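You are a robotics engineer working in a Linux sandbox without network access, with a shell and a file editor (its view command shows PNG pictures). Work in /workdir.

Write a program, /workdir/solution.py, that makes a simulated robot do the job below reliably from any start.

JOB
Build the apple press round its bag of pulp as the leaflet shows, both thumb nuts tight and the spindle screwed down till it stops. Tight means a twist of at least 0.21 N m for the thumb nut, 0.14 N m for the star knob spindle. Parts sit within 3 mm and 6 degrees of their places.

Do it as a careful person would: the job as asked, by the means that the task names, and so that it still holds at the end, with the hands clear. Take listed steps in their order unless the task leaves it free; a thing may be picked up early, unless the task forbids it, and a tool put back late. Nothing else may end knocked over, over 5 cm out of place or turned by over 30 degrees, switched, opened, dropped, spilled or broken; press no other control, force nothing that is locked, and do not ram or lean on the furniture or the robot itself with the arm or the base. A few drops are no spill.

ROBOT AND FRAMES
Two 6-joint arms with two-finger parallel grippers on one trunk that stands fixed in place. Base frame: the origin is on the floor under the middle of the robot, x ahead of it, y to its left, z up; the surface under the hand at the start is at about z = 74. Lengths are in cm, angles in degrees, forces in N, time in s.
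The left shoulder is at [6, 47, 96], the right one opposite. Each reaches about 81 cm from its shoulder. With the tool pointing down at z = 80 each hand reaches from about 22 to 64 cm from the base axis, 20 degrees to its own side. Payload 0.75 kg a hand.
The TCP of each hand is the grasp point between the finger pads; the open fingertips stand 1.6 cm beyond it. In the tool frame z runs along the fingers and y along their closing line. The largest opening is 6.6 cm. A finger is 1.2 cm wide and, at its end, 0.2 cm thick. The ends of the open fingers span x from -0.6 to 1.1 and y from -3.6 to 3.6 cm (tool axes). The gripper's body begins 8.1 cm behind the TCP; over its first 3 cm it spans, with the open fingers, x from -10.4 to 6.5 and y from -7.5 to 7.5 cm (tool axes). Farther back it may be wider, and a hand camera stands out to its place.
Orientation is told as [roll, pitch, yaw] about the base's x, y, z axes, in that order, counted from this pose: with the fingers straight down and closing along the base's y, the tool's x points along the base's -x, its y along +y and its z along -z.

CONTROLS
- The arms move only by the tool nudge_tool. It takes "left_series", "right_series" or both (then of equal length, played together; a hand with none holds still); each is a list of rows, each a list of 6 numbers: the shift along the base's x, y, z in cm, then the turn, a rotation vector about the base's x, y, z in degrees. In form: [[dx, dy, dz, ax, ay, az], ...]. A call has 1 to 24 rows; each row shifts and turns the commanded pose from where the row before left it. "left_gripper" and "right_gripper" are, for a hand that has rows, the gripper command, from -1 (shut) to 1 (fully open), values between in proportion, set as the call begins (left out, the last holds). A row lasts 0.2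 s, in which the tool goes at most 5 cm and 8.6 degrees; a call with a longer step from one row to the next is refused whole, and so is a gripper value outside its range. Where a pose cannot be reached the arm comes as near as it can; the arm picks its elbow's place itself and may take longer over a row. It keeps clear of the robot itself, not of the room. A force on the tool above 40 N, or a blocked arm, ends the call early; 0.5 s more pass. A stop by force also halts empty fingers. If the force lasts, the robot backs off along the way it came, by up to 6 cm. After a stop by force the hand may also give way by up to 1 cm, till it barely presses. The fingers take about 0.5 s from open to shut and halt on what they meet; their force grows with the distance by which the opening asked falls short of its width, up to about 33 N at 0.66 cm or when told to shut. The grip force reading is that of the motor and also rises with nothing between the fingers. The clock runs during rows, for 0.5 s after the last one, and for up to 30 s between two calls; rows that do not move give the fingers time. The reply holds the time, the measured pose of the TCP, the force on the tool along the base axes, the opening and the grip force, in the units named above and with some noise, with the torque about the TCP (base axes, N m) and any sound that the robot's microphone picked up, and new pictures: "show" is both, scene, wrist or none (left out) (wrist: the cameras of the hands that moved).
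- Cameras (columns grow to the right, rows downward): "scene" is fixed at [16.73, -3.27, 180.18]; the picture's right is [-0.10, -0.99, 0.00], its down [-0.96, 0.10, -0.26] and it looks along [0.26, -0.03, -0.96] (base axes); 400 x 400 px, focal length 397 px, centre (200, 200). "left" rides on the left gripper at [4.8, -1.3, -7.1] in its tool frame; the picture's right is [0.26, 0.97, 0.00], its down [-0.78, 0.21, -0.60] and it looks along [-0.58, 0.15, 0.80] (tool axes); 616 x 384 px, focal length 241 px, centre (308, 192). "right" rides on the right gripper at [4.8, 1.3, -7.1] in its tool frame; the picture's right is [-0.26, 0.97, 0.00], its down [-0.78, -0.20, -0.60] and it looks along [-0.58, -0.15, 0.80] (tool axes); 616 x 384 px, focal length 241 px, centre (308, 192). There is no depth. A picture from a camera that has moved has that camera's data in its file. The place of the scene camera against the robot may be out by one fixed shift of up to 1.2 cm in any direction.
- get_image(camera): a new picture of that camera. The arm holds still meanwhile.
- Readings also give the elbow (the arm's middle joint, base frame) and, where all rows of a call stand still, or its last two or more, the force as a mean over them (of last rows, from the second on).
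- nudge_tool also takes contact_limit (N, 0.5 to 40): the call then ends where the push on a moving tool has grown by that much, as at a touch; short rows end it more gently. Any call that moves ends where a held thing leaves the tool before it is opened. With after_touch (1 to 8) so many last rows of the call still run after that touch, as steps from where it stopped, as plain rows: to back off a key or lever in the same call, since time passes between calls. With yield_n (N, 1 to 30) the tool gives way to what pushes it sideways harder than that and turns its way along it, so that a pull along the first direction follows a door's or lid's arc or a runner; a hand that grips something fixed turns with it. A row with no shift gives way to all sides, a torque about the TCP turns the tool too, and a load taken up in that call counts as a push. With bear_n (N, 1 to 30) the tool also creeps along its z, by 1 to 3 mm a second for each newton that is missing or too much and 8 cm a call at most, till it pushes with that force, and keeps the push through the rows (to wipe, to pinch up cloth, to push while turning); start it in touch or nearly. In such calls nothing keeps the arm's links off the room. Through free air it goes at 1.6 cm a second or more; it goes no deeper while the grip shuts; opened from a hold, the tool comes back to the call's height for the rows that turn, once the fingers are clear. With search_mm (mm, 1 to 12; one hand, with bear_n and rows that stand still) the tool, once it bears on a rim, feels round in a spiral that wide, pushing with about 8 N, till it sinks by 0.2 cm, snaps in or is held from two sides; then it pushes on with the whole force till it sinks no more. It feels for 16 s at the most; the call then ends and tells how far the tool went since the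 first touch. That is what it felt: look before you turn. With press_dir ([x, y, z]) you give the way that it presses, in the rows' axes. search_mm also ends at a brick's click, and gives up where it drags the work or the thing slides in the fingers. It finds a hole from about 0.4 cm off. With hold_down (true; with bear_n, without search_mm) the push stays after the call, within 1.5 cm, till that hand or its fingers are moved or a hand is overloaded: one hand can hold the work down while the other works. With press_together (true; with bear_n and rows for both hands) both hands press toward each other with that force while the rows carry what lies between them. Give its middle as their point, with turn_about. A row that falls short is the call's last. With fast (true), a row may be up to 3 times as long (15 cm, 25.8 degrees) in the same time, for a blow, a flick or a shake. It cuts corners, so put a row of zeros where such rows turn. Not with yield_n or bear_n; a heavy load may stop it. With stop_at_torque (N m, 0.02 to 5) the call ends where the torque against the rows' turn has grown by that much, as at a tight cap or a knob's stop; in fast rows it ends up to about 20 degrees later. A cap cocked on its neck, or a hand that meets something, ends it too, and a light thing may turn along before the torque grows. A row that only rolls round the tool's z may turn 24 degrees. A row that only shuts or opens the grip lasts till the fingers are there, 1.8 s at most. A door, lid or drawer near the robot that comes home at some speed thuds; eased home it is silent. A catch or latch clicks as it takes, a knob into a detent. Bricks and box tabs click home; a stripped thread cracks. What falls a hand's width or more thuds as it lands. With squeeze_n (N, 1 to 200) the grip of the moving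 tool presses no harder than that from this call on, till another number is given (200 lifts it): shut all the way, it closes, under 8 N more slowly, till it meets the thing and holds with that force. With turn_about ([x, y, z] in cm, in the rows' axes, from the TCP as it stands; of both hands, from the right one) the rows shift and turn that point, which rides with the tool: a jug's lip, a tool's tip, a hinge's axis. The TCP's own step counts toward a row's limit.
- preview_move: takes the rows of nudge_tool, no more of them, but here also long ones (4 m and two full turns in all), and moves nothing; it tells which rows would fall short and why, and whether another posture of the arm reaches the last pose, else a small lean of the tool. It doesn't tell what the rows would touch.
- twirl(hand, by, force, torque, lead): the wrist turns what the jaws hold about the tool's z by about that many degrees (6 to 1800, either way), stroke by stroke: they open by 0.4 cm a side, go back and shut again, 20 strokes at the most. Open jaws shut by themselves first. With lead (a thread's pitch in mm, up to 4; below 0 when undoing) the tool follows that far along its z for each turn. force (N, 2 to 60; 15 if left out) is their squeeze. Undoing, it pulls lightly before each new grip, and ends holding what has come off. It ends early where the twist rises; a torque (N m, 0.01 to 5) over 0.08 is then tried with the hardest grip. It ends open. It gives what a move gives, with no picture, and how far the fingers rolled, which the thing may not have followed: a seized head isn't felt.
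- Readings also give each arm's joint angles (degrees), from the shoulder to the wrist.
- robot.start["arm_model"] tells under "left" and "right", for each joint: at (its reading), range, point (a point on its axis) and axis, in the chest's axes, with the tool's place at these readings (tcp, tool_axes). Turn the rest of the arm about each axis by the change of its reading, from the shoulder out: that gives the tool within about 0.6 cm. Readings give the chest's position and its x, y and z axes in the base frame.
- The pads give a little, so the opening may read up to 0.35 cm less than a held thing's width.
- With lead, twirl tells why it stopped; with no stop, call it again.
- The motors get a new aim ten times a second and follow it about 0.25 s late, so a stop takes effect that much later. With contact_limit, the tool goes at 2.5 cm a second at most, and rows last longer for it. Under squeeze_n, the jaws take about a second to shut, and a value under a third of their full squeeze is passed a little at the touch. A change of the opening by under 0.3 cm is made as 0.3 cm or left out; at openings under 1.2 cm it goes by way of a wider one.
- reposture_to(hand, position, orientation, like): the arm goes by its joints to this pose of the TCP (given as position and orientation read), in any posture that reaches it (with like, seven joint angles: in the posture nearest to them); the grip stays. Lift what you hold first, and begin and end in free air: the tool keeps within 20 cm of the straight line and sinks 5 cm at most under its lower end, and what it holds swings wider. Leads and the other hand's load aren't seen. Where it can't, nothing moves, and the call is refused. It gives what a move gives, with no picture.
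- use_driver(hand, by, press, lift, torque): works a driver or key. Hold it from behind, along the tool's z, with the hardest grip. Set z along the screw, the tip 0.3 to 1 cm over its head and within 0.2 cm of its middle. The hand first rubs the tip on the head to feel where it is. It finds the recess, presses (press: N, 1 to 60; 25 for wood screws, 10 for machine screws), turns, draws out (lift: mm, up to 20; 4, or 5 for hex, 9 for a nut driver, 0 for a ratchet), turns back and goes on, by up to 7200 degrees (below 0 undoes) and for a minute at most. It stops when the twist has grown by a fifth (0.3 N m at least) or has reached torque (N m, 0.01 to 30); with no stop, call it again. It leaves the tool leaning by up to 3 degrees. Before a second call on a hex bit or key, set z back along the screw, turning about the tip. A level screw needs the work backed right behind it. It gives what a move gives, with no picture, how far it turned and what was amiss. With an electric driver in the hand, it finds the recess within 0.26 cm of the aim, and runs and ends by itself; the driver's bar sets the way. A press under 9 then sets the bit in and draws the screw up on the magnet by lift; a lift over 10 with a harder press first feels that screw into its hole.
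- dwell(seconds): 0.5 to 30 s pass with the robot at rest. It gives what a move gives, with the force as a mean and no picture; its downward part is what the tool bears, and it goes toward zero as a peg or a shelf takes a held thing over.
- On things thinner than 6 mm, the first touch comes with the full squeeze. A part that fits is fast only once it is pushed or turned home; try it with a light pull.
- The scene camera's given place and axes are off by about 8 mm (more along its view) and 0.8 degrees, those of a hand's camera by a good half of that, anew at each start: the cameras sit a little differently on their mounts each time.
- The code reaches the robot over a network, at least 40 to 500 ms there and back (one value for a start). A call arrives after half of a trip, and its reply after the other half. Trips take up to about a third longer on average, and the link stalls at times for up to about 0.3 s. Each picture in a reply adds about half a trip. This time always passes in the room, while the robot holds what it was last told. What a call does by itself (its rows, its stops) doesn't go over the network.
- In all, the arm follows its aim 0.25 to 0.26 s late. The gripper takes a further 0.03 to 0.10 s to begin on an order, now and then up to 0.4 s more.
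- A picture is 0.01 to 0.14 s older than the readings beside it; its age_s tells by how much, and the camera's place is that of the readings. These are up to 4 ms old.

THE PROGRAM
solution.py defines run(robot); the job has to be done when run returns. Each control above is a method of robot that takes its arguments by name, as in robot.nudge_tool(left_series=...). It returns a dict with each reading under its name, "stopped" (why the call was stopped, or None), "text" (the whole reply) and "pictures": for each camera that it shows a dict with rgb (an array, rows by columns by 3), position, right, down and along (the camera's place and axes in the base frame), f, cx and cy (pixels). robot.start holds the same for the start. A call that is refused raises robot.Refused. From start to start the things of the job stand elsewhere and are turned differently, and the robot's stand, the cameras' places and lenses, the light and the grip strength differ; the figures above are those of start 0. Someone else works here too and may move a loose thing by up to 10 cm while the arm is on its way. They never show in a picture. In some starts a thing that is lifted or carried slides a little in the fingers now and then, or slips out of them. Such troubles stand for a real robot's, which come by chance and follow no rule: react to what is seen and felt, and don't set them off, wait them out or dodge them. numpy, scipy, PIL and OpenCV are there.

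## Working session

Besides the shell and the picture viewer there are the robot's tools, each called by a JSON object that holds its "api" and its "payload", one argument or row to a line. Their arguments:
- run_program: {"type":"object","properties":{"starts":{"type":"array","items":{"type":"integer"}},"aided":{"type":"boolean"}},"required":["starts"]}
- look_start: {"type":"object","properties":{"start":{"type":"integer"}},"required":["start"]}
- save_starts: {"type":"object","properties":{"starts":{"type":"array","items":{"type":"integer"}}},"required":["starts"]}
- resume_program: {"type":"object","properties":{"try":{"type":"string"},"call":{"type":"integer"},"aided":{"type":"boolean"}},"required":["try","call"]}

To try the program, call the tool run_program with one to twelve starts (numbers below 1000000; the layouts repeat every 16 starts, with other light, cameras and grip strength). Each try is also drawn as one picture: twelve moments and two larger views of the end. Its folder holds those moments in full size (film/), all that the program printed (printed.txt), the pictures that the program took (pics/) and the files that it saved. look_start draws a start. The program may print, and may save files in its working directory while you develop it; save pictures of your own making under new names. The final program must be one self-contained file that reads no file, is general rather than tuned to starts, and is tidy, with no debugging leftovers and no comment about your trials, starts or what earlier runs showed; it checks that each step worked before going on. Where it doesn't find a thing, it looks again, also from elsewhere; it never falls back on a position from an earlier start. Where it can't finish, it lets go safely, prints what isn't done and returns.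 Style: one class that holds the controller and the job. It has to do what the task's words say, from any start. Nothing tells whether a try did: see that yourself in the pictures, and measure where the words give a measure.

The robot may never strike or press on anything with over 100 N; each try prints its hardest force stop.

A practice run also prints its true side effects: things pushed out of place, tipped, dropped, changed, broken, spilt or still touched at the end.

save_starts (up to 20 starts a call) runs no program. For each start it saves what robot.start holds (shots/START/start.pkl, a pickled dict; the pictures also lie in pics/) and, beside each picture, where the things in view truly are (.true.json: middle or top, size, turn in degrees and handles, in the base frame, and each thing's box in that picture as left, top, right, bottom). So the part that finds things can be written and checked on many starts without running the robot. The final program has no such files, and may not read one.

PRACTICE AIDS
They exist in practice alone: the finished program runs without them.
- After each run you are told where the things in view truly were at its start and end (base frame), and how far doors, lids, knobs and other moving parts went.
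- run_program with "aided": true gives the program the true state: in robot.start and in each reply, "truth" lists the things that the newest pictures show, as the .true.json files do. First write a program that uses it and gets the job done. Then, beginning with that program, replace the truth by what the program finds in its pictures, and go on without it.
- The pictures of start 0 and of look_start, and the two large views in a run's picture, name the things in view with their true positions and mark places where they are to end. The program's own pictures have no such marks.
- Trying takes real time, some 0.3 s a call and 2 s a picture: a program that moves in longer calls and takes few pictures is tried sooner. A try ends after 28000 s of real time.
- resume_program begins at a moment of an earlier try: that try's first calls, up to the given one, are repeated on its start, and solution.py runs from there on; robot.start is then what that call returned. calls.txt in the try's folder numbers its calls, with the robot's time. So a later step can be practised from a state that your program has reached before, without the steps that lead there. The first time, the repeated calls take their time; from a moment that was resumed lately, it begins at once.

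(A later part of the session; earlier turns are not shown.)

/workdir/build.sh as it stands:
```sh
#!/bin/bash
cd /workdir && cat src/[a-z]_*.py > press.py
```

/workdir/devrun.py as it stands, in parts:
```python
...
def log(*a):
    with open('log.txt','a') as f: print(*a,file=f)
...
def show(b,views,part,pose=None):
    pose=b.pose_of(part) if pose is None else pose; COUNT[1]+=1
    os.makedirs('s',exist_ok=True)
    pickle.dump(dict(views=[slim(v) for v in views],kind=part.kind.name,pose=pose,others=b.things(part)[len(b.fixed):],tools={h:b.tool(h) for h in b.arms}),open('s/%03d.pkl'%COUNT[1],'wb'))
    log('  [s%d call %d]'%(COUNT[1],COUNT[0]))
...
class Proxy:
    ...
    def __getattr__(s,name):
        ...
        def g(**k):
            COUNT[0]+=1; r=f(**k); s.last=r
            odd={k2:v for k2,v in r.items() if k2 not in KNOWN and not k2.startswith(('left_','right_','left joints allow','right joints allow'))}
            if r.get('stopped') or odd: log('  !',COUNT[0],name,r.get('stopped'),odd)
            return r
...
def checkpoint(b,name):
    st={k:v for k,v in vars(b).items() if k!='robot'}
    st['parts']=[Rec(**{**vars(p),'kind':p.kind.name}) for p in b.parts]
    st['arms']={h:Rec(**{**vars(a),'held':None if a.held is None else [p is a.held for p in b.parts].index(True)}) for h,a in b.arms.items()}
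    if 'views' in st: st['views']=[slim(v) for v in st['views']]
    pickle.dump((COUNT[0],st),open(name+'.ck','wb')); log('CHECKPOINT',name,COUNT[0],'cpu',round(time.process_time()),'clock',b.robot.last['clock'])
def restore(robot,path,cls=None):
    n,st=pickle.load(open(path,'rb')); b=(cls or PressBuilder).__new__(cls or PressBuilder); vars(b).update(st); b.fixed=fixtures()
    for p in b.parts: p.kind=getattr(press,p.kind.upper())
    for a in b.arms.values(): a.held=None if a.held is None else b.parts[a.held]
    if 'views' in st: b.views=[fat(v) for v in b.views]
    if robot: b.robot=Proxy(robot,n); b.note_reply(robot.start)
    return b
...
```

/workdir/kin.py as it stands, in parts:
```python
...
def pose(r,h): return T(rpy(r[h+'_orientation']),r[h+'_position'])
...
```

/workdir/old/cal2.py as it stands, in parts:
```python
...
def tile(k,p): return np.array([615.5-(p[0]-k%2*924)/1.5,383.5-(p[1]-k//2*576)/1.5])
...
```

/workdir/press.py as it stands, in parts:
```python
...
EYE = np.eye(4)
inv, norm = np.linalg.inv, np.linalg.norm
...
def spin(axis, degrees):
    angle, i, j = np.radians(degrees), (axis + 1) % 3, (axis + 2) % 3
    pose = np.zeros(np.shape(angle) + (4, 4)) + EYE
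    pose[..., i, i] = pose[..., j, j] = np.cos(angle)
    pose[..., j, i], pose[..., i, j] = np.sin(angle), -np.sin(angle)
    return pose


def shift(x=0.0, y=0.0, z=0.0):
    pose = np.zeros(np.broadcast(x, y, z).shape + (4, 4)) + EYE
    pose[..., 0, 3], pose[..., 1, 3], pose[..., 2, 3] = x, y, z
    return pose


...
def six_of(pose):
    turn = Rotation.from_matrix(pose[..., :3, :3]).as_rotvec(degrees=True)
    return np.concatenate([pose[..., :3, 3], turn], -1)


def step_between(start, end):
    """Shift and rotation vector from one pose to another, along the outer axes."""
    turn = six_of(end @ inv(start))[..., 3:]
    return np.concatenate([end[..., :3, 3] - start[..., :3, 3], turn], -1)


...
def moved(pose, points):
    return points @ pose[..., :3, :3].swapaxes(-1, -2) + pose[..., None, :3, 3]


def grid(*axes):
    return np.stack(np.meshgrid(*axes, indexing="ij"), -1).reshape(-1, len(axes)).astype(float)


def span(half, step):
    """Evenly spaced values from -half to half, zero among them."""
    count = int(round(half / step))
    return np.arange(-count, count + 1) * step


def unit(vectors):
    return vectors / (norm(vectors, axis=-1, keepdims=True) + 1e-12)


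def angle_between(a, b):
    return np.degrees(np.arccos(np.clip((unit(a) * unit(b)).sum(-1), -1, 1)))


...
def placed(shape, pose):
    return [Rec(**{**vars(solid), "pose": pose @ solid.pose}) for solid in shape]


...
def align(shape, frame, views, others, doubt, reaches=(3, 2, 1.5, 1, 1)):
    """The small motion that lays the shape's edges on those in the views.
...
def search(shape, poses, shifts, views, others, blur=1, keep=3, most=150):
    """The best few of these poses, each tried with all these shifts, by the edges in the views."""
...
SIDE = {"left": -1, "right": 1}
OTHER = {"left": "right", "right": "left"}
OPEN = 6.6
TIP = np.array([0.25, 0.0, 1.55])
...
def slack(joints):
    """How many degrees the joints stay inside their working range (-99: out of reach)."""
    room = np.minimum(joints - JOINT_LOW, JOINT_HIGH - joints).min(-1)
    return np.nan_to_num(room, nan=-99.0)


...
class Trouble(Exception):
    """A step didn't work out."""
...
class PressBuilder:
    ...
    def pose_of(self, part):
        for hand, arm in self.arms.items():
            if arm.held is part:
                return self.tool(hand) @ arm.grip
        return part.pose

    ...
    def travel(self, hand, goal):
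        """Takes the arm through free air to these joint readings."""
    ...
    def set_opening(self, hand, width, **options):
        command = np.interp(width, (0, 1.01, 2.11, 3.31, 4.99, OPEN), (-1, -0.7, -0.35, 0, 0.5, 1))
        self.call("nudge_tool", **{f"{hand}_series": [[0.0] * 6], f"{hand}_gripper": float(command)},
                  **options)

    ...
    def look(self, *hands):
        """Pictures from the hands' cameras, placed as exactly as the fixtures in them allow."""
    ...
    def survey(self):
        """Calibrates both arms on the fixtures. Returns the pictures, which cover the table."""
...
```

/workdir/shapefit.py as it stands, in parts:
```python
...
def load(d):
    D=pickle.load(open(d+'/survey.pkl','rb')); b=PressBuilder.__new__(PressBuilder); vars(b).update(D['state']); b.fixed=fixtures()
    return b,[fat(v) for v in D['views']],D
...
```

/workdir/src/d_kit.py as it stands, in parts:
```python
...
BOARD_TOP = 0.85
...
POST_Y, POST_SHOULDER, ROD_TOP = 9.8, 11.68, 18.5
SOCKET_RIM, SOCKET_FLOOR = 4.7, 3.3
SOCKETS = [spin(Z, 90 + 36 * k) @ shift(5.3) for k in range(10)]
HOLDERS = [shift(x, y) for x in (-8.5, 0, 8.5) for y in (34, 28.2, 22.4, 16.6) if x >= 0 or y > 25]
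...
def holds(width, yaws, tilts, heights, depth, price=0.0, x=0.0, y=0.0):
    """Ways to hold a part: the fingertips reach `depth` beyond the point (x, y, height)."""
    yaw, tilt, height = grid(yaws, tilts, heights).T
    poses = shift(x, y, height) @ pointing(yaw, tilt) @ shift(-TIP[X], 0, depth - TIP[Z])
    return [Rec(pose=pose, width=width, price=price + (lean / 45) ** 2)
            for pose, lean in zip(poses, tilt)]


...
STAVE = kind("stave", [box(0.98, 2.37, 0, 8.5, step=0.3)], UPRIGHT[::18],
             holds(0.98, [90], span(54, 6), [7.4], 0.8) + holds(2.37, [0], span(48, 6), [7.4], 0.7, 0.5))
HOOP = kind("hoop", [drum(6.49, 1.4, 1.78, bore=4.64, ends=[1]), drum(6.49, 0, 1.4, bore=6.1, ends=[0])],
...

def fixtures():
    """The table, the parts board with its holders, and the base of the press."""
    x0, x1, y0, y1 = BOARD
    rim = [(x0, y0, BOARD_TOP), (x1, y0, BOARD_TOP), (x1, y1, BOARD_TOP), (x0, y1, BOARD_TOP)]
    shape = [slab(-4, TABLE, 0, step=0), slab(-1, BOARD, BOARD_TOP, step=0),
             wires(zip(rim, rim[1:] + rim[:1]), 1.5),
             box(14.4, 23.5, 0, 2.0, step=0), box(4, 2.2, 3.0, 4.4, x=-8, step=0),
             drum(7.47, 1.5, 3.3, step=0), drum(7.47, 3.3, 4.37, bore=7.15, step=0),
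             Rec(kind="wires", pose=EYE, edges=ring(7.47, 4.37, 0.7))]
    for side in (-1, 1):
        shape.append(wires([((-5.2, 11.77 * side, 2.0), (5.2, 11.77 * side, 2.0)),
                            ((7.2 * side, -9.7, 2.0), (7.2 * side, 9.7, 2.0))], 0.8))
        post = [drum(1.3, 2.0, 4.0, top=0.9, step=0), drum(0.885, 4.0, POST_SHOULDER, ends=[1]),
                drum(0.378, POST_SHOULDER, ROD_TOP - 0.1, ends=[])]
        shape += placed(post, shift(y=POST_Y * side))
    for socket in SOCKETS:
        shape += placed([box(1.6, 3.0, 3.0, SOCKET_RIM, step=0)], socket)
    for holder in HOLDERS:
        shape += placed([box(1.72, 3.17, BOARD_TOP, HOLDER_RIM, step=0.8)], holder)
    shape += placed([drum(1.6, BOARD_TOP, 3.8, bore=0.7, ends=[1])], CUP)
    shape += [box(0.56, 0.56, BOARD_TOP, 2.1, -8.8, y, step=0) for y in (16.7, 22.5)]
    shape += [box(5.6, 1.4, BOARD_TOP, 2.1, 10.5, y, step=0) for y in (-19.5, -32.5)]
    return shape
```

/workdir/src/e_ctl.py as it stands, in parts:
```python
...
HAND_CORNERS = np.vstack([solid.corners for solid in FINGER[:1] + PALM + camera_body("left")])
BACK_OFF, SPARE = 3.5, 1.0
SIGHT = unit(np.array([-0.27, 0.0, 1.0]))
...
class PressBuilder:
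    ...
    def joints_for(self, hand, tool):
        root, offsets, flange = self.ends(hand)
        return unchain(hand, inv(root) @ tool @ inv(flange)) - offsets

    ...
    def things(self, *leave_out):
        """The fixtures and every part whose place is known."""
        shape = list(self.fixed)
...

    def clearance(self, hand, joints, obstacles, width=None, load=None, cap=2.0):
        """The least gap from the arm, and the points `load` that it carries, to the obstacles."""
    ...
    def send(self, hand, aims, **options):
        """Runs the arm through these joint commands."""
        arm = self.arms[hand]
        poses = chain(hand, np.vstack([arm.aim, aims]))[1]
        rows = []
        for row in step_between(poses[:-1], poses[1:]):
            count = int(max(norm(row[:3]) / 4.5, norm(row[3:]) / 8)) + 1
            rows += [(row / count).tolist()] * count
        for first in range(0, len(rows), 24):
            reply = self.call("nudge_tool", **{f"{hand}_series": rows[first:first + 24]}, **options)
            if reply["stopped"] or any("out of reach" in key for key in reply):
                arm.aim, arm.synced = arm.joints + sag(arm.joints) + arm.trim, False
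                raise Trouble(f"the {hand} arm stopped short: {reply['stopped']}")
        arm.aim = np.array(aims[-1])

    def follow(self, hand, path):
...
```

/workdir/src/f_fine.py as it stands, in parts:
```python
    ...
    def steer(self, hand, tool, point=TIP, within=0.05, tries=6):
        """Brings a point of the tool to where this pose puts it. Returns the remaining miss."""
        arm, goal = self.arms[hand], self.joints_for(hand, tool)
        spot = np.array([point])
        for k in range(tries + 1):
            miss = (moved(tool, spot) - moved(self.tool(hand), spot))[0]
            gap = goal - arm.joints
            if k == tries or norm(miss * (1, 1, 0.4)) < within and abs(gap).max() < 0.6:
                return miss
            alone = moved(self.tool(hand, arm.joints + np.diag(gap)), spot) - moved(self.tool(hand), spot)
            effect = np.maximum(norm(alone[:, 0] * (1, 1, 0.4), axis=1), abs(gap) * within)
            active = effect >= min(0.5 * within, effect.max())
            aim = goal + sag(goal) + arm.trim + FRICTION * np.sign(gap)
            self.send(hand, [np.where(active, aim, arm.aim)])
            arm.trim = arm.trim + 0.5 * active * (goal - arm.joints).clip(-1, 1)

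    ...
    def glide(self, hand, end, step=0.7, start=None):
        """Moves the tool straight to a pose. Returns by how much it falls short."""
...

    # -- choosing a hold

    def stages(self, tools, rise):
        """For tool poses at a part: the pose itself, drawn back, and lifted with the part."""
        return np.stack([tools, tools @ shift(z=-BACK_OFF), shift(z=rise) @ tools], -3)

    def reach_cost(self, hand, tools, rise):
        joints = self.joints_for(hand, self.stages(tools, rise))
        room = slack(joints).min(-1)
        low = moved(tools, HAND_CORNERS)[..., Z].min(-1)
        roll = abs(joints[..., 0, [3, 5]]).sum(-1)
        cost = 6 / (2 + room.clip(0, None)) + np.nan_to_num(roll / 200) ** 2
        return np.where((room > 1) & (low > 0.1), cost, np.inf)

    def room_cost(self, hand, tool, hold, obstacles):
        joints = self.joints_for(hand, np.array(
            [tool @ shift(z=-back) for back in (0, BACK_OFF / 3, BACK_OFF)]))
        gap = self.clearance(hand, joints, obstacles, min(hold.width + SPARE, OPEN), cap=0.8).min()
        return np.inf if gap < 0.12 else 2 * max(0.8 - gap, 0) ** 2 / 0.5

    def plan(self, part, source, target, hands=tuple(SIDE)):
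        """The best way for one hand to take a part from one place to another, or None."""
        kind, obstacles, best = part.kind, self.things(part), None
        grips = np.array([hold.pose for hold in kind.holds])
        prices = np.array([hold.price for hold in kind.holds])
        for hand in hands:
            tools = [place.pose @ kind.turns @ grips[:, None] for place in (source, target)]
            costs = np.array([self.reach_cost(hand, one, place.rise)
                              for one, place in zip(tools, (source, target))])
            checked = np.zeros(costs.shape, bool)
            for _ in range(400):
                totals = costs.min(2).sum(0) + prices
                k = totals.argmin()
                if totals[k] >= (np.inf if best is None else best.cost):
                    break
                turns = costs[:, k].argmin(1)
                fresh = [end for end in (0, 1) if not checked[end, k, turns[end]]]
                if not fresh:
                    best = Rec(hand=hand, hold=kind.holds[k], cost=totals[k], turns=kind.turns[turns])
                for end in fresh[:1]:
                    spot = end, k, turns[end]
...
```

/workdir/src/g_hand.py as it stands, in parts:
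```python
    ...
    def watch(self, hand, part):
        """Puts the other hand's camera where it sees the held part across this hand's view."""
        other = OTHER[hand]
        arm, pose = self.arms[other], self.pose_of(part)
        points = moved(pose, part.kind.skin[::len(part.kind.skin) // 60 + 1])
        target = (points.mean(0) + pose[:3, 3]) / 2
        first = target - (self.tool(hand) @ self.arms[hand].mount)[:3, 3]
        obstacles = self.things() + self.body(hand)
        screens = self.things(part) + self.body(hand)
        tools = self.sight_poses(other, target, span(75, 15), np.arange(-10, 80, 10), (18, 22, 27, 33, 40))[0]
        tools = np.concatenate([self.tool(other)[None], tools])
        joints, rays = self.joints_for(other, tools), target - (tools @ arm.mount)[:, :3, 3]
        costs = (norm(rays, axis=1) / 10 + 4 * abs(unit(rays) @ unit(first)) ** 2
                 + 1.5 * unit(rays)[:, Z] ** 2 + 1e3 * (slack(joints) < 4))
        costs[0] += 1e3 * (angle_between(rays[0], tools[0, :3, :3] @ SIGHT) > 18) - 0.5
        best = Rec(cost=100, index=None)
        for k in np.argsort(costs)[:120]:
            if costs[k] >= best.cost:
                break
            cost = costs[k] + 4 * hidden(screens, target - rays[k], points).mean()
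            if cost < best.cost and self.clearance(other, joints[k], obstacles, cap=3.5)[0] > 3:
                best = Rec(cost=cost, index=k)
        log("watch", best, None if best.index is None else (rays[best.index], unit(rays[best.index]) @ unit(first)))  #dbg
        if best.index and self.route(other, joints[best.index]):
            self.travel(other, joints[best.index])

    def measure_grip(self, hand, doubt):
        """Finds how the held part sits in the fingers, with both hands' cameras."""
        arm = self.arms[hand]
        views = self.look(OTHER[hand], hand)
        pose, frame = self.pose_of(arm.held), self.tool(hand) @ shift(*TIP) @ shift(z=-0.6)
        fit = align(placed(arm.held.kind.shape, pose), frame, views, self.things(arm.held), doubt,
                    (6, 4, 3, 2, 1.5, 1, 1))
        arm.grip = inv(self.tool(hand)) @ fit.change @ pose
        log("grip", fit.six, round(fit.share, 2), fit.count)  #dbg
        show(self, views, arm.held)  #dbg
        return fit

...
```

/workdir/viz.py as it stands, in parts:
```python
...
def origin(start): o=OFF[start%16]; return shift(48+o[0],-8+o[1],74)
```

View /workdir/v/m.png

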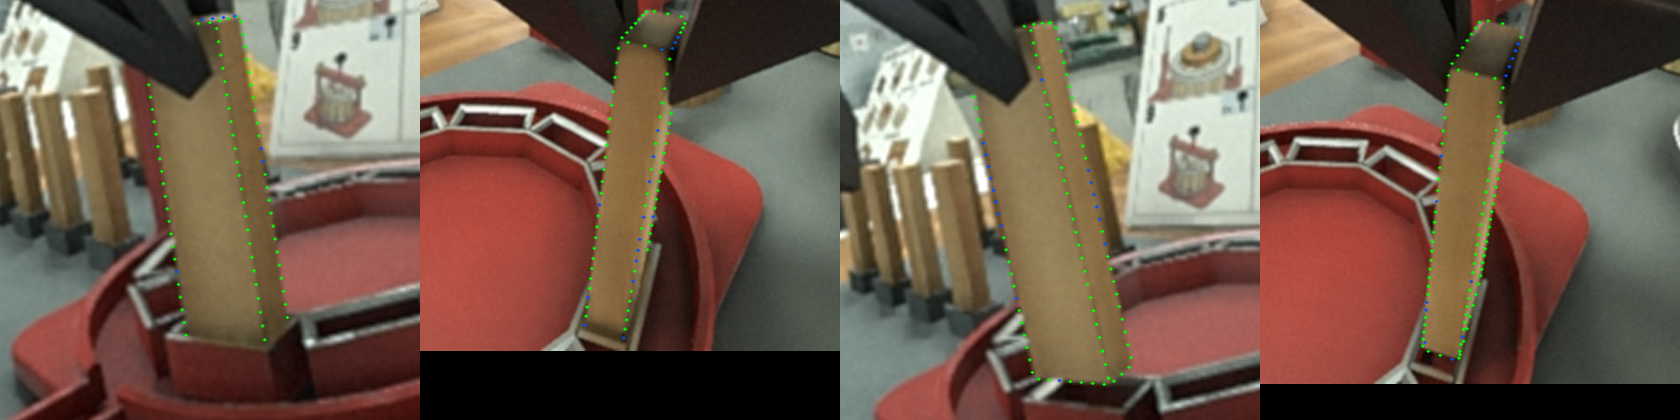

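```bash
cd /workdir && python - <<'E'
s=open('src/d_kit.py').read()
s=s.replace('SOCKET_RIM, SOCKET_FLOOR = 4.7, 3.3','SOCKET_RIM, SOCKET_FLOOR = 4.7, 3.5')
s=s.replace('''             holds(0.98, [90], span(54, 6), [7.4], 0.8) + holds(2.37, [0], span(48, 6), [7.4], 0.7, 0.5))''',
'''             holds(0.98, [90], span(60, 6), [7.5], 0.7) + holds(2.37, [0], span(60, 6), [7.5], 0.6, 0.3)
             + holds(2.37, [0], span(60, 6), [7.95], 0.4, 0.8)
             + holds(2.56, [-22.5, 22.5], span(54, 6), [7.5], 0.5, 1.5)
             + holds(2.56, [-22.5, 22.5], span(54, 6), [7.95], 0.4, 2.0))''')
s=s.replace('''def fixtures():''','''def place(pose, entry=0.0, drops=(0.0,)):
    """Where a part rests, how high above that it meets its seat, and from where it may be let go."""
    return Rec(pose=pose, entry=entry, rise=entry + 1.0, drops=np.array(drops))


def fixtures():''')
open('src/d_kit.py','w').write(s)
s=open('src/f_fine.py').read()
s=s[:s.index('    # -- choosing a hold')]+'''    # -- choosing a hold

    def reach_cost(self, hand, tools, rises):
        """How awkward these tool poses are, also when drawn back and when lifted."""
        joints = self.joints_for(hand, np.array(
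            [tools, tools @ shift(z=-BACK_OFF), shift(z=rises) @ tools]))
        room = slack(joints).min(0)
        low = moved(tools, HAND_CORNERS)[..., Z].min(-1)
        roll = abs(joints[0][..., [3, 5]]).sum(-1)
        cost = 8 / (2 + room.clip(0, None)) + np.nan_to_num(roll / 200) ** 2
        return np.where((room > 1) & (low > 0.1), cost, np.inf)

    def room_cost(self, hand, tool, width, rise, obstacles):
        """How close the hand comes to other things at this pose, on the way there and above it."""
        poses = [tool @ shift(z=-back) for back in (0, BACK_OFF / 3, BACK_OFF)]
        poses += [shift(z=up) @ tool for up in np.arange(rise, 0, -1.5)]
        gap = self.clearance(hand, self.joints_for(hand, np.array(poses)), obstacles,
                             min(width, OPEN), cap=0.8).min()
        return np.inf if gap < 0.1 else 4 * max(0.8 - gap, 0) ** 2

    def plan(self, part, source, target):
        """The best way for one hand to take a part from one place to another, or None."""
        kind, obstacles, best = part.kind, self.things(part), None
        grips = np.array([hold.pose for hold in kind.holds])[:, None]
        prices = np.array([hold.price for hold in kind.holds])
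        ends = []
        for one, spare in ((source, SPARE), (target, LET_GO)):
            drops = np.repeat(one.drops, len(kind.turns))
            poses = one.pose @ np.tile(kind.turns, (len(one.drops), 1, 1))
            ends.append(Rec(poses=poses, drops=drops, rises=one.rise - drops, spare=spare,
                            tools=shift(z=drops) @ poses @ grips))
        for hand in SIDE:
            for end in ends:
                end.costs = self.reach_cost(hand, end.tools, end.rises) + end.drops
                end.checked = np.zeros(end.costs.shape, bool)
            for _ in range(500):
                totals = prices + sum(end.costs.min(1) for end in ends)
                k = totals.argmin()
                if totals[k] >= (np.inf if best is None else best.cost):
                    break
                first, last = choice = [end.costs[k].argmin() for end in ends]
                fresh = [(end, j) for end, j in zip(ends, choice) if not end.checked[k, j]]
                if not fresh:
                    best = Rec(hand=hand, hold=kind.holds[k], cost=totals[k], source=source, target=target,
                               start=ends[0].poses[first], goal=ends[1].poses[last],
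                               drop=ends[1].drops[last])
                for end, j in fresh[-1:]:
                    end.checked[k, j] = True
                    end.costs[k, j] += self.room_cost(
                        hand, end.tools[k, j], kind.holds[k].width + end.spare, end.rises[j], obstacles)
        return best

    def first_leg(self, part, target, halts):
        """The plan to start with: straight to the target, or to a halt for a new hold."""
        best = self.plan(part, part.place, target)
        for halt in halts:
            if best is not None and best.cost < 2 * HALT_PRICE:
                break
            last = self.plan(part, place(halt.pose, halt.entry), target)
            first = last and self.plan(part, part.place, halt)
            if first and (best is None or first.cost + last.cost + HALT_PRICE < best.cost):
                first.cost += last.cost + HALT_PRICE
                best = first
        return best
'''
open('src/f_fine.py','w').write(s)
s=open('src/e_ctl.py').read()
s=s.replace('BACK_OFF, SPARE = 3.5, 1.0','BACK_OFF, SPARE, LET_GO, HALT_PRICE = 3.5, 1.1, 0.6, 2.0')
open('src/e_ctl.py','w').write(s)
open('devrun.py','a').write('''def ps(p):
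    if p is None: return 'none'
    z=p.hold.pose[:3,2]
    return '%s w%.2f h%.2f t%d cost %.1f drop %.2f %s->%s'%(p.hand,p.hold.width,p.hold.pose[2,3],angle_between(z,np.array([0,0,-1.])),p.cost,p.drop,p.start[:3,3].round(1),p.goal[:3,3].round(1))
press.ps=ps
''')
E
./build.sh; cat > t4.py <<'E'
from shapefit import *
b,_,D=load('runs/012_start0')
for a in b.arms.values(): a.calibration=np.zeros(18)
for st in (0,1,2,4,9):
    b.base=inv(origin(st)); print('start',st); t=time.time()
    b.parts=[Rec(kind=STAVE,pose=H@shift(z=BOARD_TOP),steady=True) for H in HOLDERS]
    for p in b.parts: p.place=place(p.pose,1.42)
    socks=[place(SOCKETS[k]@shift(z=3.5),1.2,(0,.4,.7)) for k in (8,7,9,6,5,0,4,1,3,2)]
    left=sorted(b.parts,key=lambda p:(-p.pose[0,3],-p.pose[1,3]))
    while socks:
        for S in socks:
            for p in left:
                pl=b.first_leg(p,S,[x for x in socks[::-1] if x is not S][:4])
                if pl: break
            if pl: break
        if not pl: print('FAIL'); break
        o=ps(pl); p.pose=pl.goal; p.place=place(p.pose,1.2)
        if pl.target is not S:
            pl=b.plan(p,p.place,S); o+='  ||  '+ps(pl); p.pose=pl.goal
        print(o); socks=[x for x in socks if x is not S]; left=[x for x in left if x is not p]
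    print(time.time()-t)
E
python t4.py
```

```text
start 0
left w0.98 h8.36 t30 cost 5.2 drop 0.00 [ 8.5 34.   0.8]->[-5.  -1.6  3.5]  ||  right w2.37 h8.48 t18 cost 1.2 drop 0.00 [-5.  -1.6  3.5]->[5.  1.6 3.5]
left w2.37 h8.47 t24 cost 5.1 drop 0.00 [ 8.5 28.2  0.8]->[-5.   1.6  3.5]  ||  right w0.98 h8.37 t6 cost 1.2 drop 0.00 [-5.   1.6  3.5]->[ 5.  -1.6  3.5]
left w0.98 h8.36 t30 cost 8.2 drop 0.00 [ 8.5 22.4  0.8]->[-5.  -1.6  3.5]  ||  right w2.37 h9.12 t18 cost 4.2 drop 0.70 [-5.  -1.6  3.5]->[3.1 4.3 3.5]
left w0.98 h8.36 t30 cost 5.1 drop 0.00 [ 8.5 16.6  0.8]->[-5.  -1.6  3.5]  ||  right w0.98 h8.37 t6 cost 0.8 drop 0.00 [-5.  -1.6  3.5]->[ 3.1 -4.3  3.5]
left w2.37 h9.12 t18 cost 5.4 drop 0.00 [ 0.  34.   0.8]->[-3.1  4.3  3.5]  ||  right w0.98 h8.38 t12 cost 1.5 drop 0.00 [-3.1  4.3  3.5]->[-0.  -5.3  3.5]
left w0.98 h8.33 t36 cost 2.5 drop 0.00 [ 0.  28.2  0.8]->[0.  5.3 3.5]
left w0.98 h8.30 t42 cost 2.7 drop 0.00 [ 0.  22.4  0.8]->[-3.1 -4.3  3.5]
left w2.37 h9.03 t36 cost 4.3 drop 0.00 [ 0.  16.6  0.8]->[-3.1  4.3  3.5]
left w0.98 h8.36 t30 cost 2.1 drop 0.00 [-8.5 34.   0.8]->[-5.  -1.6  3.5]
left w0.98 h8.36 t30 cost 3.8 drop 0.40 [-8.5 28.2  0.8]->[-5.   1.6  3.5]
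3.590968132019043
start 1
left w0.98 h8.23 t18 cost 4.2 drop 0.70 [ 8.5 34.   0.8]->[5.  1.6 3.5]
left w2.56 h9.10 t24 cost 5.0 drop 0.70 [ 8.5 28.2  0.8]->[ 5.  -1.6  3.5]
left w0.98 h8.38 t12 cost 2.2 drop 0.40 [ 8.5 22.4  0.8]->[3.1 4.3 3.5]
left w2.56 h9.07 t30 cost 5.6 drop 0.70 [ 8.5 16.6  0.8]->[ 3.1 -4.3  3.5]
left w0.98 h8.04 t36 cost 2.5 drop 0.00 [ 0.  34.   0.8]->[-0.  -5.3  3.5]
left w0.98 h8.38 t12 cost 1.7 drop 0.00 [ 0.  28.2  0.8]->[0.  5.3 3.5]
left w0.98 h8.39 t18 cost 1.1 drop 0.00 [ 0.  22.4  0.8]->[-3.1 -4.3  3.5]
left w0.98 h8.38 t12 cost 1.1 drop 0.00 [ 0.  16.6  0.8]->[-3.1  4.3  3.5]
left w0.98 h8.38 t12 cost 1.0 drop 0.00 [-8.5 34.   0.8]->[-5.  -1.6  3.5]
left w0.98 h8.35 t0 cost 0.9 drop 0.00 [-8.5 28.2  0.8]->[-5.   1.6  3.5]
3.033601760864258
start 2
left w2.37 h8.42 t36 cost 6.5 drop 0.00 [ 8.5 34.   0.8]->[-5.   1.6  3.5]  ||  right w2.37 h8.45 t30 cost 2.0 drop 0.00 [-5.   1.6  3.5]->[5.  1.6 3.5]
left w2.37 h8.42 t36 cost 9.4 drop 0.00 [ 8.5 28.2  0.8]->[-5.   1.6  3.5]  ||  right w0.98 h8.23 t18 cost 4.9 drop 0.70 [-5.   1.6  3.5]->[ 5.  -1.6  3.5]
left w2.37 h8.42 t36 cost 9.3 drop 0.00 [ 8.5 22.4  0.8]->[-5.   1.6  3.5]  ||  right w2.37 h9.10 t24 cost 4.8 drop 0.70 [-5.   1.6  3.5]->[3.1 4.3 3.5]
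left w2.56 h8.50 t36 cost 7.3 drop 0.00 [ 8.5 16.6  0.8]->[-5.   1.6  3.5]  ||  right w0.98 h8.38 t12 cost 2.1 drop 0.40 [-5.   1.6  3.5]->[ 3.1 -4.3  3.5]
left w2.37 h9.07 t30 cost 6.2 drop 0.00 [ 0.  34.   0.8]->[-3.1  4.3  3.5]  ||  right w0.98 h8.36 t30 cost 1.7 drop 0.00 [-3.1  4.3  3.5]->[-0.  -5.3  3.5]
left w0.98 h7.88 t48 cost 3.8 drop 0.00 [ 0.  28.2  0.8]->[0.  5.3 3.5]
left w0.98 h8.20 t54 cost 3.9 drop 0.00 [ 0.  22.4  0.8]->[-3.1 -4.3  3.5]
left w2.37 h9.03 t36 cost 4.3 drop 0.00 [ 0.  16.6  0.8]->[-3.1  4.3  3.5]
left w2.37 h8.73 t36 cost 8.3 drop 0.00 [-8.5 34.   0.8]->[-5.   1.6  3.5]  ||  right w0.98 h8.38 t12 cost 1.0 drop 0.00 [-5.   1.6  3.5]->[-5.  -1.6  3.5]
left w2.37 h9.03 t36 cost 5.1 drop 0.00 [-8.5 28.2  0.8]->[-5.   1.6  3.5]
3.780017375946045
start 4
left w0.98 h8.36 t30 cost 6.4 drop 0.00 [ 8.5 34.   0.8]->[-5.  -1.6  3.5]  ||  right w2.37 h8.42 t36 cost 2.4 drop 0.00 [-5.  -1.6  3.5]->[5.  1.6 3.5]
left w2.37 h8.47 t24 cost 11.0 drop 0.00 [ 8.5 28.2  0.8]->[-5.   1.6  3.5]  ||  left w2.56 h8.97 t42 cost 7.4 drop 0.70 [-5.   1.6  3.5]->[ 5.  -1.6  3.5]
left w0.98 h8.36 t30 cost 10.8 drop 0.00 [ 8.5 22.4  0.8]->[-5.  -1.6  3.5]  ||  right w2.56 h9.03 t36 cost 6.5 drop 0.70 [-5.  -1.6  3.5]->[3.1 4.3 3.5]
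left w2.56 h8.53 t30 cost 13.1 drop 0.00 [ 8.5 16.6  0.8]->[-5.   1.6  3.5]  ||  left w2.56 h8.91 t48 cost 8.3 drop 0.70 [-5.   1.6  3.5]->[ 3.1 -4.3  3.5]
left w2.37 h9.12 t18 cost 5.5 drop 0.00 [ 0.  34.   0.8]->[-3.1  4.3  3.5]  ||  right w0.98 h8.33 t36 cost 1.7 drop 0.00 [-3.1  4.3  3.5]->[-0.  -5.3  3.5]
left w0.98 h8.33 t36 cost 2.3 drop 0.00 [ 0.  28.2  0.8]->[0.  5.3 3.5]
left w0.98 h8.33 t36 cost 2.3 drop 0.00 [ 0.  22.4  0.8]->[-3.1 -4.3  3.5]
left w2.37 h9.03 t36 cost 4.3 drop 0.00 [ 0.  16.6  0.8]->[-3.1  4.3  3.5]
left w0.98 h8.36 t30 cost 1.9 drop 0.00 [-8.5 34.   0.8]->[-5.  -1.6  3.5]
left w2.37 h9.10 t24 cost 4.4 drop 0.70 [-8.5 28.2  0.8]->[-5.   1.6  3.5]
4.422049283981323
start 9
left w2.37 h9.10 t24 cost 4.9 drop 0.00 [ 8.5 34.   0.8]->[-3.1  4.3  3.5]  ||  right w0.98 h8.37 t6 cost 0.7 drop 0.00 [-3.1  4.3  3.5]->[5.  1.6 3.5]
left w2.37 h9.10 t24 cost 4.7 drop 0.00 [ 8.5 28.2  0.8]->[-3.1  4.3  3.5]  ||  right w0.98 h8.37 t6 cost 0.6 drop 0.00 [-3.1  4.3  3.5]->[ 5.  -1.6  3.5]
left w2.37 h9.10 t24 cost 5.1 drop 0.00 [ 8.5 22.4  0.8]->[-3.1  4.3  3.5]  ||  right w0.98 h8.35 t0 cost 0.9 drop 0.00 [-3.1  4.3  3.5]->[3.1 4.3 3.5]
left w2.56 h8.53 t30 cost 5.4 drop 0.00 [ 8.5 16.6  0.8]->[-5.   1.6  3.5]  ||  right w0.98 h8.37 t6 cost 0.5 drop 0.00 [-5.   1.6  3.5]->[ 3.1 -4.3  3.5]
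left w2.37 h9.10 t24 cost 5.6 drop 0.00 [ 0.  34.   0.8]->[-3.1  4.3  3.5]  ||  right w0.98 h8.38 t12 cost 1.3 drop 0.00 [-3.1  4.3  3.5]->[-0.  -5.3  3.5]
left w0.98 h7.88 t48 cost 3.7 drop 0.00 [ 0.  28.2  0.8]->[0.  5.3 3.5]
left w0.98 h7.80 t54 cost 3.9 drop 0.00 [ 0.  22.4  0.8]->[-3.1 -4.3  3.5]
left w2.37 h9.03 t36 cost 4.3 drop 0.00 [ 0.  16.6  0.8]->[-3.1  4.3  3.5]
left w0.98 h8.36 t30 cost 3.7 drop 0.00 [-8.5 34.   0.8]->[-5.  -1.6  3.5]
right w0.98 h8.36 t30 cost 3.6 drop 0.40 [-8.5 28.2  0.8]->[-5.   1.6  3.5]
3.447474241256714
```

```bash
cd /workdir && python - <<'E'
s=open('src/f_fine.py').read()
a=s.index('    def plan(self'); b=s.index('    def first_leg')
s=s[:a]+'''    def plan(self, part, source, target):
        """The best way for one hand to take a part from one place to another, or None.

        Without a source, the part is in a hand already and keeps its hold.
        """
        kind, obstacles, best, ends = part.kind, self.things(part), None, []
        hands = [hand for hand, arm in self.arms.items() if source or arm.held is part]
        ways = kind.holds if source else [
            Rec(pose=inv(self.arms[hands[0]].grip), width=self.arms[hands[0]].width + 0.1, price=0)]
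        grips = np.array([hold.pose for hold in ways])[:, None]
        prices = np.array([hold.price for hold in ways])
        for one, spare in ((source, SPARE), (target, LET_GO))[source is None:]:
            drops = np.repeat(one.drops if one is target else [0], len(kind.turns))
            poses = one.pose @ np.resize(kind.turns, (len(drops), 4, 4))
            ends.append(Rec(poses=poses, drops=drops, rises=one.rise - drops, spare=spare,
                            tools=shift(z=drops) @ poses @ grips))
        for hand in hands:
            for end in ends:
                end.costs = self.reach_cost(hand, end.tools, end.rises) + end.drops
                end.checked = np.zeros(end.costs.shape, bool)
            for _ in range(500):
                totals = prices + sum(end.costs.min(1) for end in ends)
                k = totals.argmin()
                if totals[k] >= (np.inf if best is None else best.cost):
                    break
                choice = [end.costs[k].argmin() for end in ends]
                fresh = [(end, j) for end, j in zip(ends, choice) if not end.checked[k, j]]
                if not fresh:
                    best = Rec(hand=hand, hold=ways[k], cost=totals[k], target=target,
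                               start=ends[0].poses[choice[0]], goal=ends[-1].poses[choice[-1]],
                               drop=ends[-1].drops[choice[-1]])
                for end, j in fresh[-1:]:
                    end.checked[k, j] = True
                    end.costs[k, j] += self.room_cost(
                        hand, end.tools[k, j], ways[k].width + end.spare, end.rises[j], obstacles)
        return best

'''+s[b:]
s=s.replace('self.plan(part, place(halt.pose, halt.entry), target)','self.plan(part, halt, target)')
open('src/f_fine.py','w').write(s)
s=open('src/g_hand.py').read()
s=s[:s.index('    def measure_grip')].replace('1.5 * unit(rays)[:, Z] ** 2','3 * (unit(rays)[:, Z] + 0.5) ** 2')+'''    def match(self, part, views, frame, doubt, turns, shifts):
        """Fits a part to the views, from its supposed pose and the best of these changes to it."""
        pose, others, shape = self.pose_of(part), self.things(part), part.kind.shape
        starts = search(shape, frame @ turns @ inv(frame) @ pose, shifts @ frame[:3, :3].T, views, others,
                        1, 4)
        fits = []
        for start in [pose] + starts:
            fit = align(placed(shape, start), start @ inv(pose) @ frame, views, others, doubt,
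                        (2, 1.5, 1, 1, 1))
            fit.pose = fit.change @ start
            fits.append(fit)
        return max(fits, key=lambda fit: fit.share + 0.02 * (fit is fits[0]))

    def measure_grip(self, hand):
        """Finds how the held part sits in the fingers, with both hands' cameras."""
        arm = self.arms[hand]
        views = self.look(OTHER[hand], hand)
        frame = self.tool(hand) @ shift(*TIP) @ shift(z=-0.6)
        fit = self.match(arm.held, views, frame, [0.2, 0.15, 0.2, 3, 4, 3], spin(Y, span(12, 2)),
                         grid(span(0.8, 0.1), span(0.2, 0.1), span(0.8, 0.1)))
        log("grip", six_of(inv(frame) @ fit.pose @ inv(self.pose_of(arm.held)) @ frame), round(fit.share, 2), fit.count)  #dbg
        arm.grip = inv(self.tool(hand)) @ fit.pose
        show(self, views, arm.held)  #dbg
        return fit

    def check_part(self, part, hands, doubt=(0.15, 0.15, 0.05, 1.5, 1.5, 2)):
        """Measures a part that stands free."""
        views = self.look(*hands)
        fit = self.match(part, views, shift(*part.pose[:3, 3]), doubt, [EYE],
                         grid(span(0.6, 0.1), span(0.6, 0.1), [0]))
        log("part", step_between(part.pose, fit.pose), round(fit.share, 2), fit.count)  #dbg
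        part.pose = fit.pose
        show(self, views, part)  #dbg
        return fit

    # -- taking and placing

    def fetch(self, part, plan):
        """Takes hold of a part and lifts it."""
        hand, arm, hold = plan.hand, self.arms[plan.hand], plan.hold
        part.pose = plan.start
        self.set_opening(hand, min(hold.width + SPARE, OPEN))
        self.travel(hand, self.joints_for(hand, part.pose @ hold.pose @ shift(z=-BACK_OFF)))
        part.steady = False
        self.check_part(part, [hand], (0.15, 0.15, 0.03, 1, 1, 1))
        tool = part.pose @ hold.pose
        self.steer(hand, tool @ shift(z=-2.5), within=0.1)
        short = self.glide(hand, tool)
        miss = self.steer(hand, tool, within=0.08, tries=3)
        self.set_opening(hand, 0)
        log("at", short, miss, "shut", arm.width, hold.width, (self.tool(hand) - tool)[:3, 3])  #dbg
        arm.held, arm.grip = part, inv(self.tool(hand)) @ part.pose
        short = self.glide(hand, shift(z=part.place.rise) @ tool, 0.5)
        log("lift", short, arm.width, arm.force)  #dbg

    def deliver(self, plan):
        """Brings the held part into its place."""
        hand, arm, entry = plan.hand, self.arms[plan.hand], plan.target.entry

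        def tool(height):
            return shift(z=height) @ plan.goal @ inv(arm.grip)

        self.travel(hand, self.joints_for(hand, tool(plan.target.rise)))
        self.watch(hand, arm.held)
        for _ in range(5):
            self.steer(hand, tool(entry + 0.7), arm.grip[:3, 3], 0.12)
            self.measure_grip(hand)
            miss = self.steer(hand, tool(entry + 0.3), arm.grip[:3, 3], 0.05)
            inside = max(entry - 0.7, plan.drop)
            short = self.glide(hand, tool(inside), 0.3, tool(entry + 0.3))
            log("enter", miss, short, arm.force)  #dbg
            if short[Z] > -0.3:
                break
            self.glide(hand, tool(entry + 0.7))
        else:
            raise Trouble(f"the {arm.held.kind.name} doesn't go in")
        if inside > plan.drop:
            short = self.glide(hand, tool(plan.drop), 0.5, tool(inside))
            log("seat", short, arm.force)  #dbg

    def release(self, plan):
        """Lets go of the part, draws back and looks at it."""
        hand, arm = plan.hand, self.arms[plan.hand]
        part, tool = arm.held, self.tool(hand)
        part.pose, part.place, arm.held = plan.goal, plan.target, None
        self.set_opening(hand, min(plan.hold.width + LET_GO, OPEN))
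        self.glide(hand, tool @ shift(z=-BACK_OFF))
        self.check_part(part, [OTHER[hand], hand], (0.15, 0.15, 0.15, 2, 2, 2))

    def move(self, part, plan):
        log("MOVE", part.kind.name, ps(plan))  #dbg
        self.fetch(part, plan)
        self.deliver(plan)
        self.release(plan)
'''
open('src/g_hand.py','w').write(s)
E
./build.sh; cat > solution.py <<'E'
import sys; sys.path.insert(0,'/workdir')
from devrun import *
@guard
def run(robot):
    b=restore(robot,'/workdir/runs/014_start0/survey.ck')
    for p in b.parts: p.place=place(p.pose,1.42 if p.kind is STAVE else 0.5)
    socks=[place(SOCKETS[k]@shift(z=3.5),1.2,(0,.4,.7)) for k in (8,7,9,6,5,0,4,1,3,2)]
    left=sorted(b.parts[:10],key=lambda p:(-p.pose[0,3],-p.pose[1,3]))
    while socks:
        for S in socks:
            for p in left:
                pl=b.first_leg(p,S,[x for x in socks[::-1] if x is not S][:4])
                if pl: break
            if pl: break
        b.move(p,pl)
        if pl.target is not S: b.move(p,b.plan(p,p.place,S))
        socks=[x for x in socks if x is not S]; left=[x for x in left if x is not p]
        checkpoint(b,'stave%d'%len(left))
E
```

```text
(no output)
```

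{"api": "resume_program", "payload": {
  "try": "014_start0",
  "call": 61
}}

```text
start 0: the program ran to its end; ended at 249 s after 93 calls; force stops 0; side effects: none; picture: runs/016_start0/film.png
truly, at the start (base frame, cm): stave middle [56.5, 26.0, 79.1], turned -90.0 degrees; stave middle [56.5, 20.2, 79.1], turned -90.0 degrees; stave middle [56.5, 14.4, 79.1], turned -90.0 degrees; stave middle [56.5, 8.6, 79.1], turned -90.0 degrees; stave middle [48.0, 26.0, 79.1], turned -90.0 degrees; stave middle [48.0, 20.2, 79.1], turned -90.0 degrees; stave middle [48.0, 14.4, 79.1], turned -90.0 degrees; stave middle [48.0, 8.6, 79.1], turned -90.0 degrees; stave middle [39.5, 26.0, 79.1], turned -90.0 degrees; stave middle [39.5, 20.2, 79.1], turned -90.0 degrees; steel hoop middle [32.5, -29.8, 75.8], turned 12.0 degrees; apple pulp bag middle [41.0, -44.1, 78.9], turned -95.0 degrees; pressing plate middle [50.5, -27.0, 76.8], turned -90.0 degrees; cross beam middle [58.5, -34.0, 76.9], turned -90.0 degrees; black sleeve middle [31.5, 12.4, 76.7], turned 36.0 degrees; black sleeve middle [27.7, -2.3, 74.8], turned -91.0 degrees
truly, at the end (base frame, cm): stave middle [53.1, -6.3, 81.7], turned -72.0 degrees; stave middle [56.5, 20.2, 79.1], turned -90.0 degrees; stave middle [56.5, 14.4, 79.1], turned -90.0 degrees; stave middle [56.5, 8.6, 79.1], turned -90.0 degrees; stave middle [48.0, 26.0, 79.1], turned -90.0 degrees; stave middle [48.0, 20.2, 79.1], turned -90.0 degrees; stave middle [48.0, 14.4, 79.1], turned -90.0 degrees; stave middle [48.0, 8.6, 79.1], turned -90.0 degrees; stave middle [39.5, 26.0, 79.1], turned -90.0 degrees; stave middle [39.5, 20.2, 79.1], turned -90.0 degrees; steel hoop middle [32.5, -29.8, 75.8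], turned 12.0 degrees; apple pulp bag middle [41.0, -44.1, 78.9], turned -95.0 degrees; pressing plate middle [50.5, -27.0, 76.8], turned -90.0 degrees; cross beam middle [58.5, -34.0, 76.9], turned -90.0 degrees; black sleeve middle [31.5, 12.4, 76.7], turned 36.0 degrees; black sleeve middle [27.7, -2.3, 74.8], turned -91.0 degrees
```

```bash
cd /workdir && ./lg
```

```text
/workdir/runs/016_start0
MOVE stave left w0.98 h8.36 t30 cost 5.1 drop 0.00 [ 8.5 34.   0.8]->[-5.  -1.6  3.5]
  fix left 0.71 628 [-0.03 -0.04  0.03 -0.02 -0.03 -0.03]
part [ 0.02 -0.04  0.   -0.2  -0.03  0.34] 0.73 90
  [s1 call 64]
at [ 0.03 -0.12 -0.01] [ 0.03  0.09 -0.02] shut 0.9 0.98 [ 0.04 -0.2   0.11]
lift [0.16 0.16 0.15] 0.9 [ 0.3  0.8 -4.3]
watch namespace(cost=np.float64(2.4883632823090034), index=np.int64(306)) (array([ 8.47, 15.19, -4.63]), np.float64(-0.136757802505447))
  fix right 0.77 784 [-0.1   0.05  0.    0.22 -0.01 -0.11]
  fix left 0.8 122 [ 0.01  0.01 -0.   -0.    0.09 -0.01]
grip [ 0.04  0.03  0.19  0.34 -0.6   0.67] 0.71 203
  [s2 call 84]
enter [ 0.28 -0.11  0.26] [ 0.05  0.01 -0.02] [ 1.6 -2.9  2.1]
seat [-0.   0.  -0.2] [ 1.8 -3.4  1.8]
  fix right 0.76 810 [-0.06  0.06  0.02  0.11  0.03 -0.06]
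  fix left 0.82 164 [-0.   -0.    0.01 -0.01  0.06 -0.01]
part [-0.02  0.06 -0.03  0.34  0.45 -0.52] 0.73 185
  [s3 call 96]
MOVE stave right w2.37 h8.48 t18 cost 1.2 drop 0.00 [-5.  -1.6  3.5]->[5.  1.6 3.5]
  fix right 0.78 303 [-0.    0.02 -0.02  0.01  0.06 -0.02]
part [-0.07  0.12  0.01  0.27  0.38 -0.2 ] 0.82 93
  [s4 call 101]
at [-0.06  0.15 -0.03] [-0.05 -0.04 -0.06] shut 2.3 2.37 [0.05 0.05 0.06]
lift [0.16 0.18 0.09] 2.26 [-0.6  0.1 -4. ]
watch namespace(cost=np.float64(3.333679451971217), index=np.int64(122)) (array([ -1.49, -19.9 ,  -9.26]), np.float64(0.28058044044513214))
  fix left 0.77 192 [ 0.01  0.01 -0.01  0.04  0.05 -0.02]
  fix right 0.75 227 [-0.    0.01  0.02  0.07 -0.02 -0.01]
grip [ 0.    0.02  0.02  0.01 -1.29 -0.12] 0.78 181
  [s5 call 120]
enter [-0.04 -0.01 -0.07] [-0.2  -0.2  -0.62] [4.  3.5 8.5]
  fix left 0.77 192 [ 0.   -0.   -0.01  0.04  0.05 -0.02]
  fix right 0.78 237 [-0.03  0.02 -0.01  0.07 -0.02 -0.04]
grip [-0.01  0.02  0.   -0.07  2.09  0.22] 0.76 182
  [s6 call 135]
enter [-0.02  0.08 -0.14] [-0.05 -0.03 -0.56] [1.  0.9 4.3]
  fix left 0.76 189 [-0.01 -0.01 -0.03  0.03  0.04 -0.02]
  fix right 0.78 223 [-0.    0.02 -0.01  0.02 -0.01  0.  ]
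grip [0.04 0.01 0.14 0.05 0.53 0.05] 0.76 181
  [s7 call 147]
enter [-0.02 -0.02  0.07] [ 0.05 -0.08 -0.23] [2.1 1.  2.1]
seat [ 0.05 -0.1  -0.21] [0.3 1.6 2.5]
  fix left 0.73 204 [ 0.02  0.01 -0.04  0.03  0.04 -0.01]
  fix right 0.77 324 [ 0.    0.02 -0.02 -0.01 -0.01 -0.01]
part [ 0.02  0.09 -0.04  0.22  0.1  -0.08] 0.75 181
  [s8 call 154]
Traceback (most recent call last):
  File "/workdir/devrun.py", line 44, in run
    try: f(robot)
         ~^^^^^^^
  File "solution.py", line 18, in run
    checkpoint(b,'stave%d'%len(left))
    ~~~~~~~~~~^^^^^^^^^^^^^^^^^^^^^^^
  File "/workdir/devrun.py", line 33, in checkpoint
    pickle.dump((COUNT[0],st),open(name+'.ck','wb')); log('CHECKPOINT',name,COUNT[0],'cpu',round(time.process_time()),'clock',b.robot.last['clock'])
                                                                                                                              ~~~~~~~~~~~~^^^^^^^^^
KeyError: 'clock'

END calls 154 wall 62 cpu 4
```

```bash
cd /workdir && python - <<'E'
s=open('devrun.py').read()
s=s.replace("r=f(**k); s.last=r","r=f(**k); s.last=r if 'clock' in r else s.last")
s+='''def rec(*a):
    with open('rec.pkl','ab') as f: pickle.dump(a,f)
def recs(d):
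    out=[]
    with open(d+'/rec.pkl','rb') as f:
        while True:
            try: out.append(pickle.load(f))
            except EOFError: return out
press.rec=rec
'''
open('devrun.py','w').write(s)
s=open('src/e_ctl.py').read()
s=s.replace('''        arm.aim = np.array(aims[-1])
''','''        rec("send", hand, arm.aim, np.array(aims), before, arm.joints, arm.trim, reply["clock"], arm.held is not None, arm.force)  #dbg
        arm.aim = np.array(aims[-1])
''').replace('''        rows = []
''','''        rows = []
        before = arm.joints  #dbg
''')
open('src/e_ctl.py','w').write(s)
s=open('src/f_fine.py').read()
s=s.replace('''            gap = goal - arm.joints
''','''            gap = goal - arm.joints
            rec("steer", hand, k, miss, gap, goal)  #dbg
''')
open('src/f_fine.py','w').write(s)
E
./build.sh
```

```text
(no output)
```

{"api": "resume_program", "payload": {
  "try": "014_start0",
  "call": 61
}}

```text
start 0: the program ran to its end; ended at 511 s after 267 calls; force stops 0; side effects: none; picture: runs/017_start0/film.png
truly, at the start (base frame, cm): stave middle [56.5, 26.0, 79.1], turned -90.0 degrees; stave middle [56.5, 20.2, 79.1], turned -90.0 degrees; stave middle [56.5, 14.4, 79.1], turned -90.0 degrees; stave middle [56.5, 8.6, 79.1], turned -90.0 degrees; stave middle [48.0, 26.0, 79.1], turned -90.0 degrees; stave middle [48.0, 20.2, 79.1], turned -90.0 degrees; stave middle [48.0, 14.4, 79.1], turned -90.0 degrees; stave middle [48.0, 8.6, 79.1], turned -90.0 degrees; stave middle [39.5, 26.0, 79.1], turned -90.0 degrees; stave middle [39.5, 20.2, 79.1], turned -90.0 degrees; steel hoop middle [32.5, -29.8, 75.8], turned 12.0 degrees; apple pulp bag middle [41.0, -44.1, 78.9], turned -95.0 degrees; pressing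 plate middle [50.5, -27.0, 76.8], turned -90.0 degrees; cross beam middle [58.5, -34.0, 76.9], turned -90.0 degrees; black sleeve middle [31.5, 12.4, 76.7], turned 36.0 degrees; black sleeve middle [27.7, -2.3, 74.8], turned -91.0 degrees
truly, at the end (base frame, cm): stave middle [53.1, -6.3, 81.7], turned -73.0 degrees; stave middle [53.1, -9.6, 81.7], turned -107.0 degrees; stave middle [51.1, -3.7, 81.7], turned -36.0 degrees; stave middle [42.9, -9.6, 81.7], turned -71.0 degrees; stave middle [48.0, 26.0, 79.1], turned -90.0 degrees; stave middle [48.0, 20.2, 79.1], turned -90.0 degrees; stave middle [48.0, 14.4, 79.1], turned -90.0 degrees; stave middle [48.0, 8.6, 79.1], turned -90.0 degrees; stave middle [39.5, 26.0, 79.1], turned -90.0 degrees; stave middle [39.5, 20.2, 79.1], turned -90.0 degrees; steel hoop middle [32.5, -29.8, 75.8], turned 13.0 degrees; apple pulp bag middle [41.0, -44.1, 78.9], turned -95.0 degrees; pressing plate middle [50.5, -27.0, 76.8], turned -90.0 degrees; cross beam middle [58.5, -34.0, 76.9], turned -90.0 degrees; black sleeve middle [31.5, 12.4, 76.7], turned 36.0 degrees; black sleeve middle [27.7, -2.3, 74.8], turned -91.0 degrees
```

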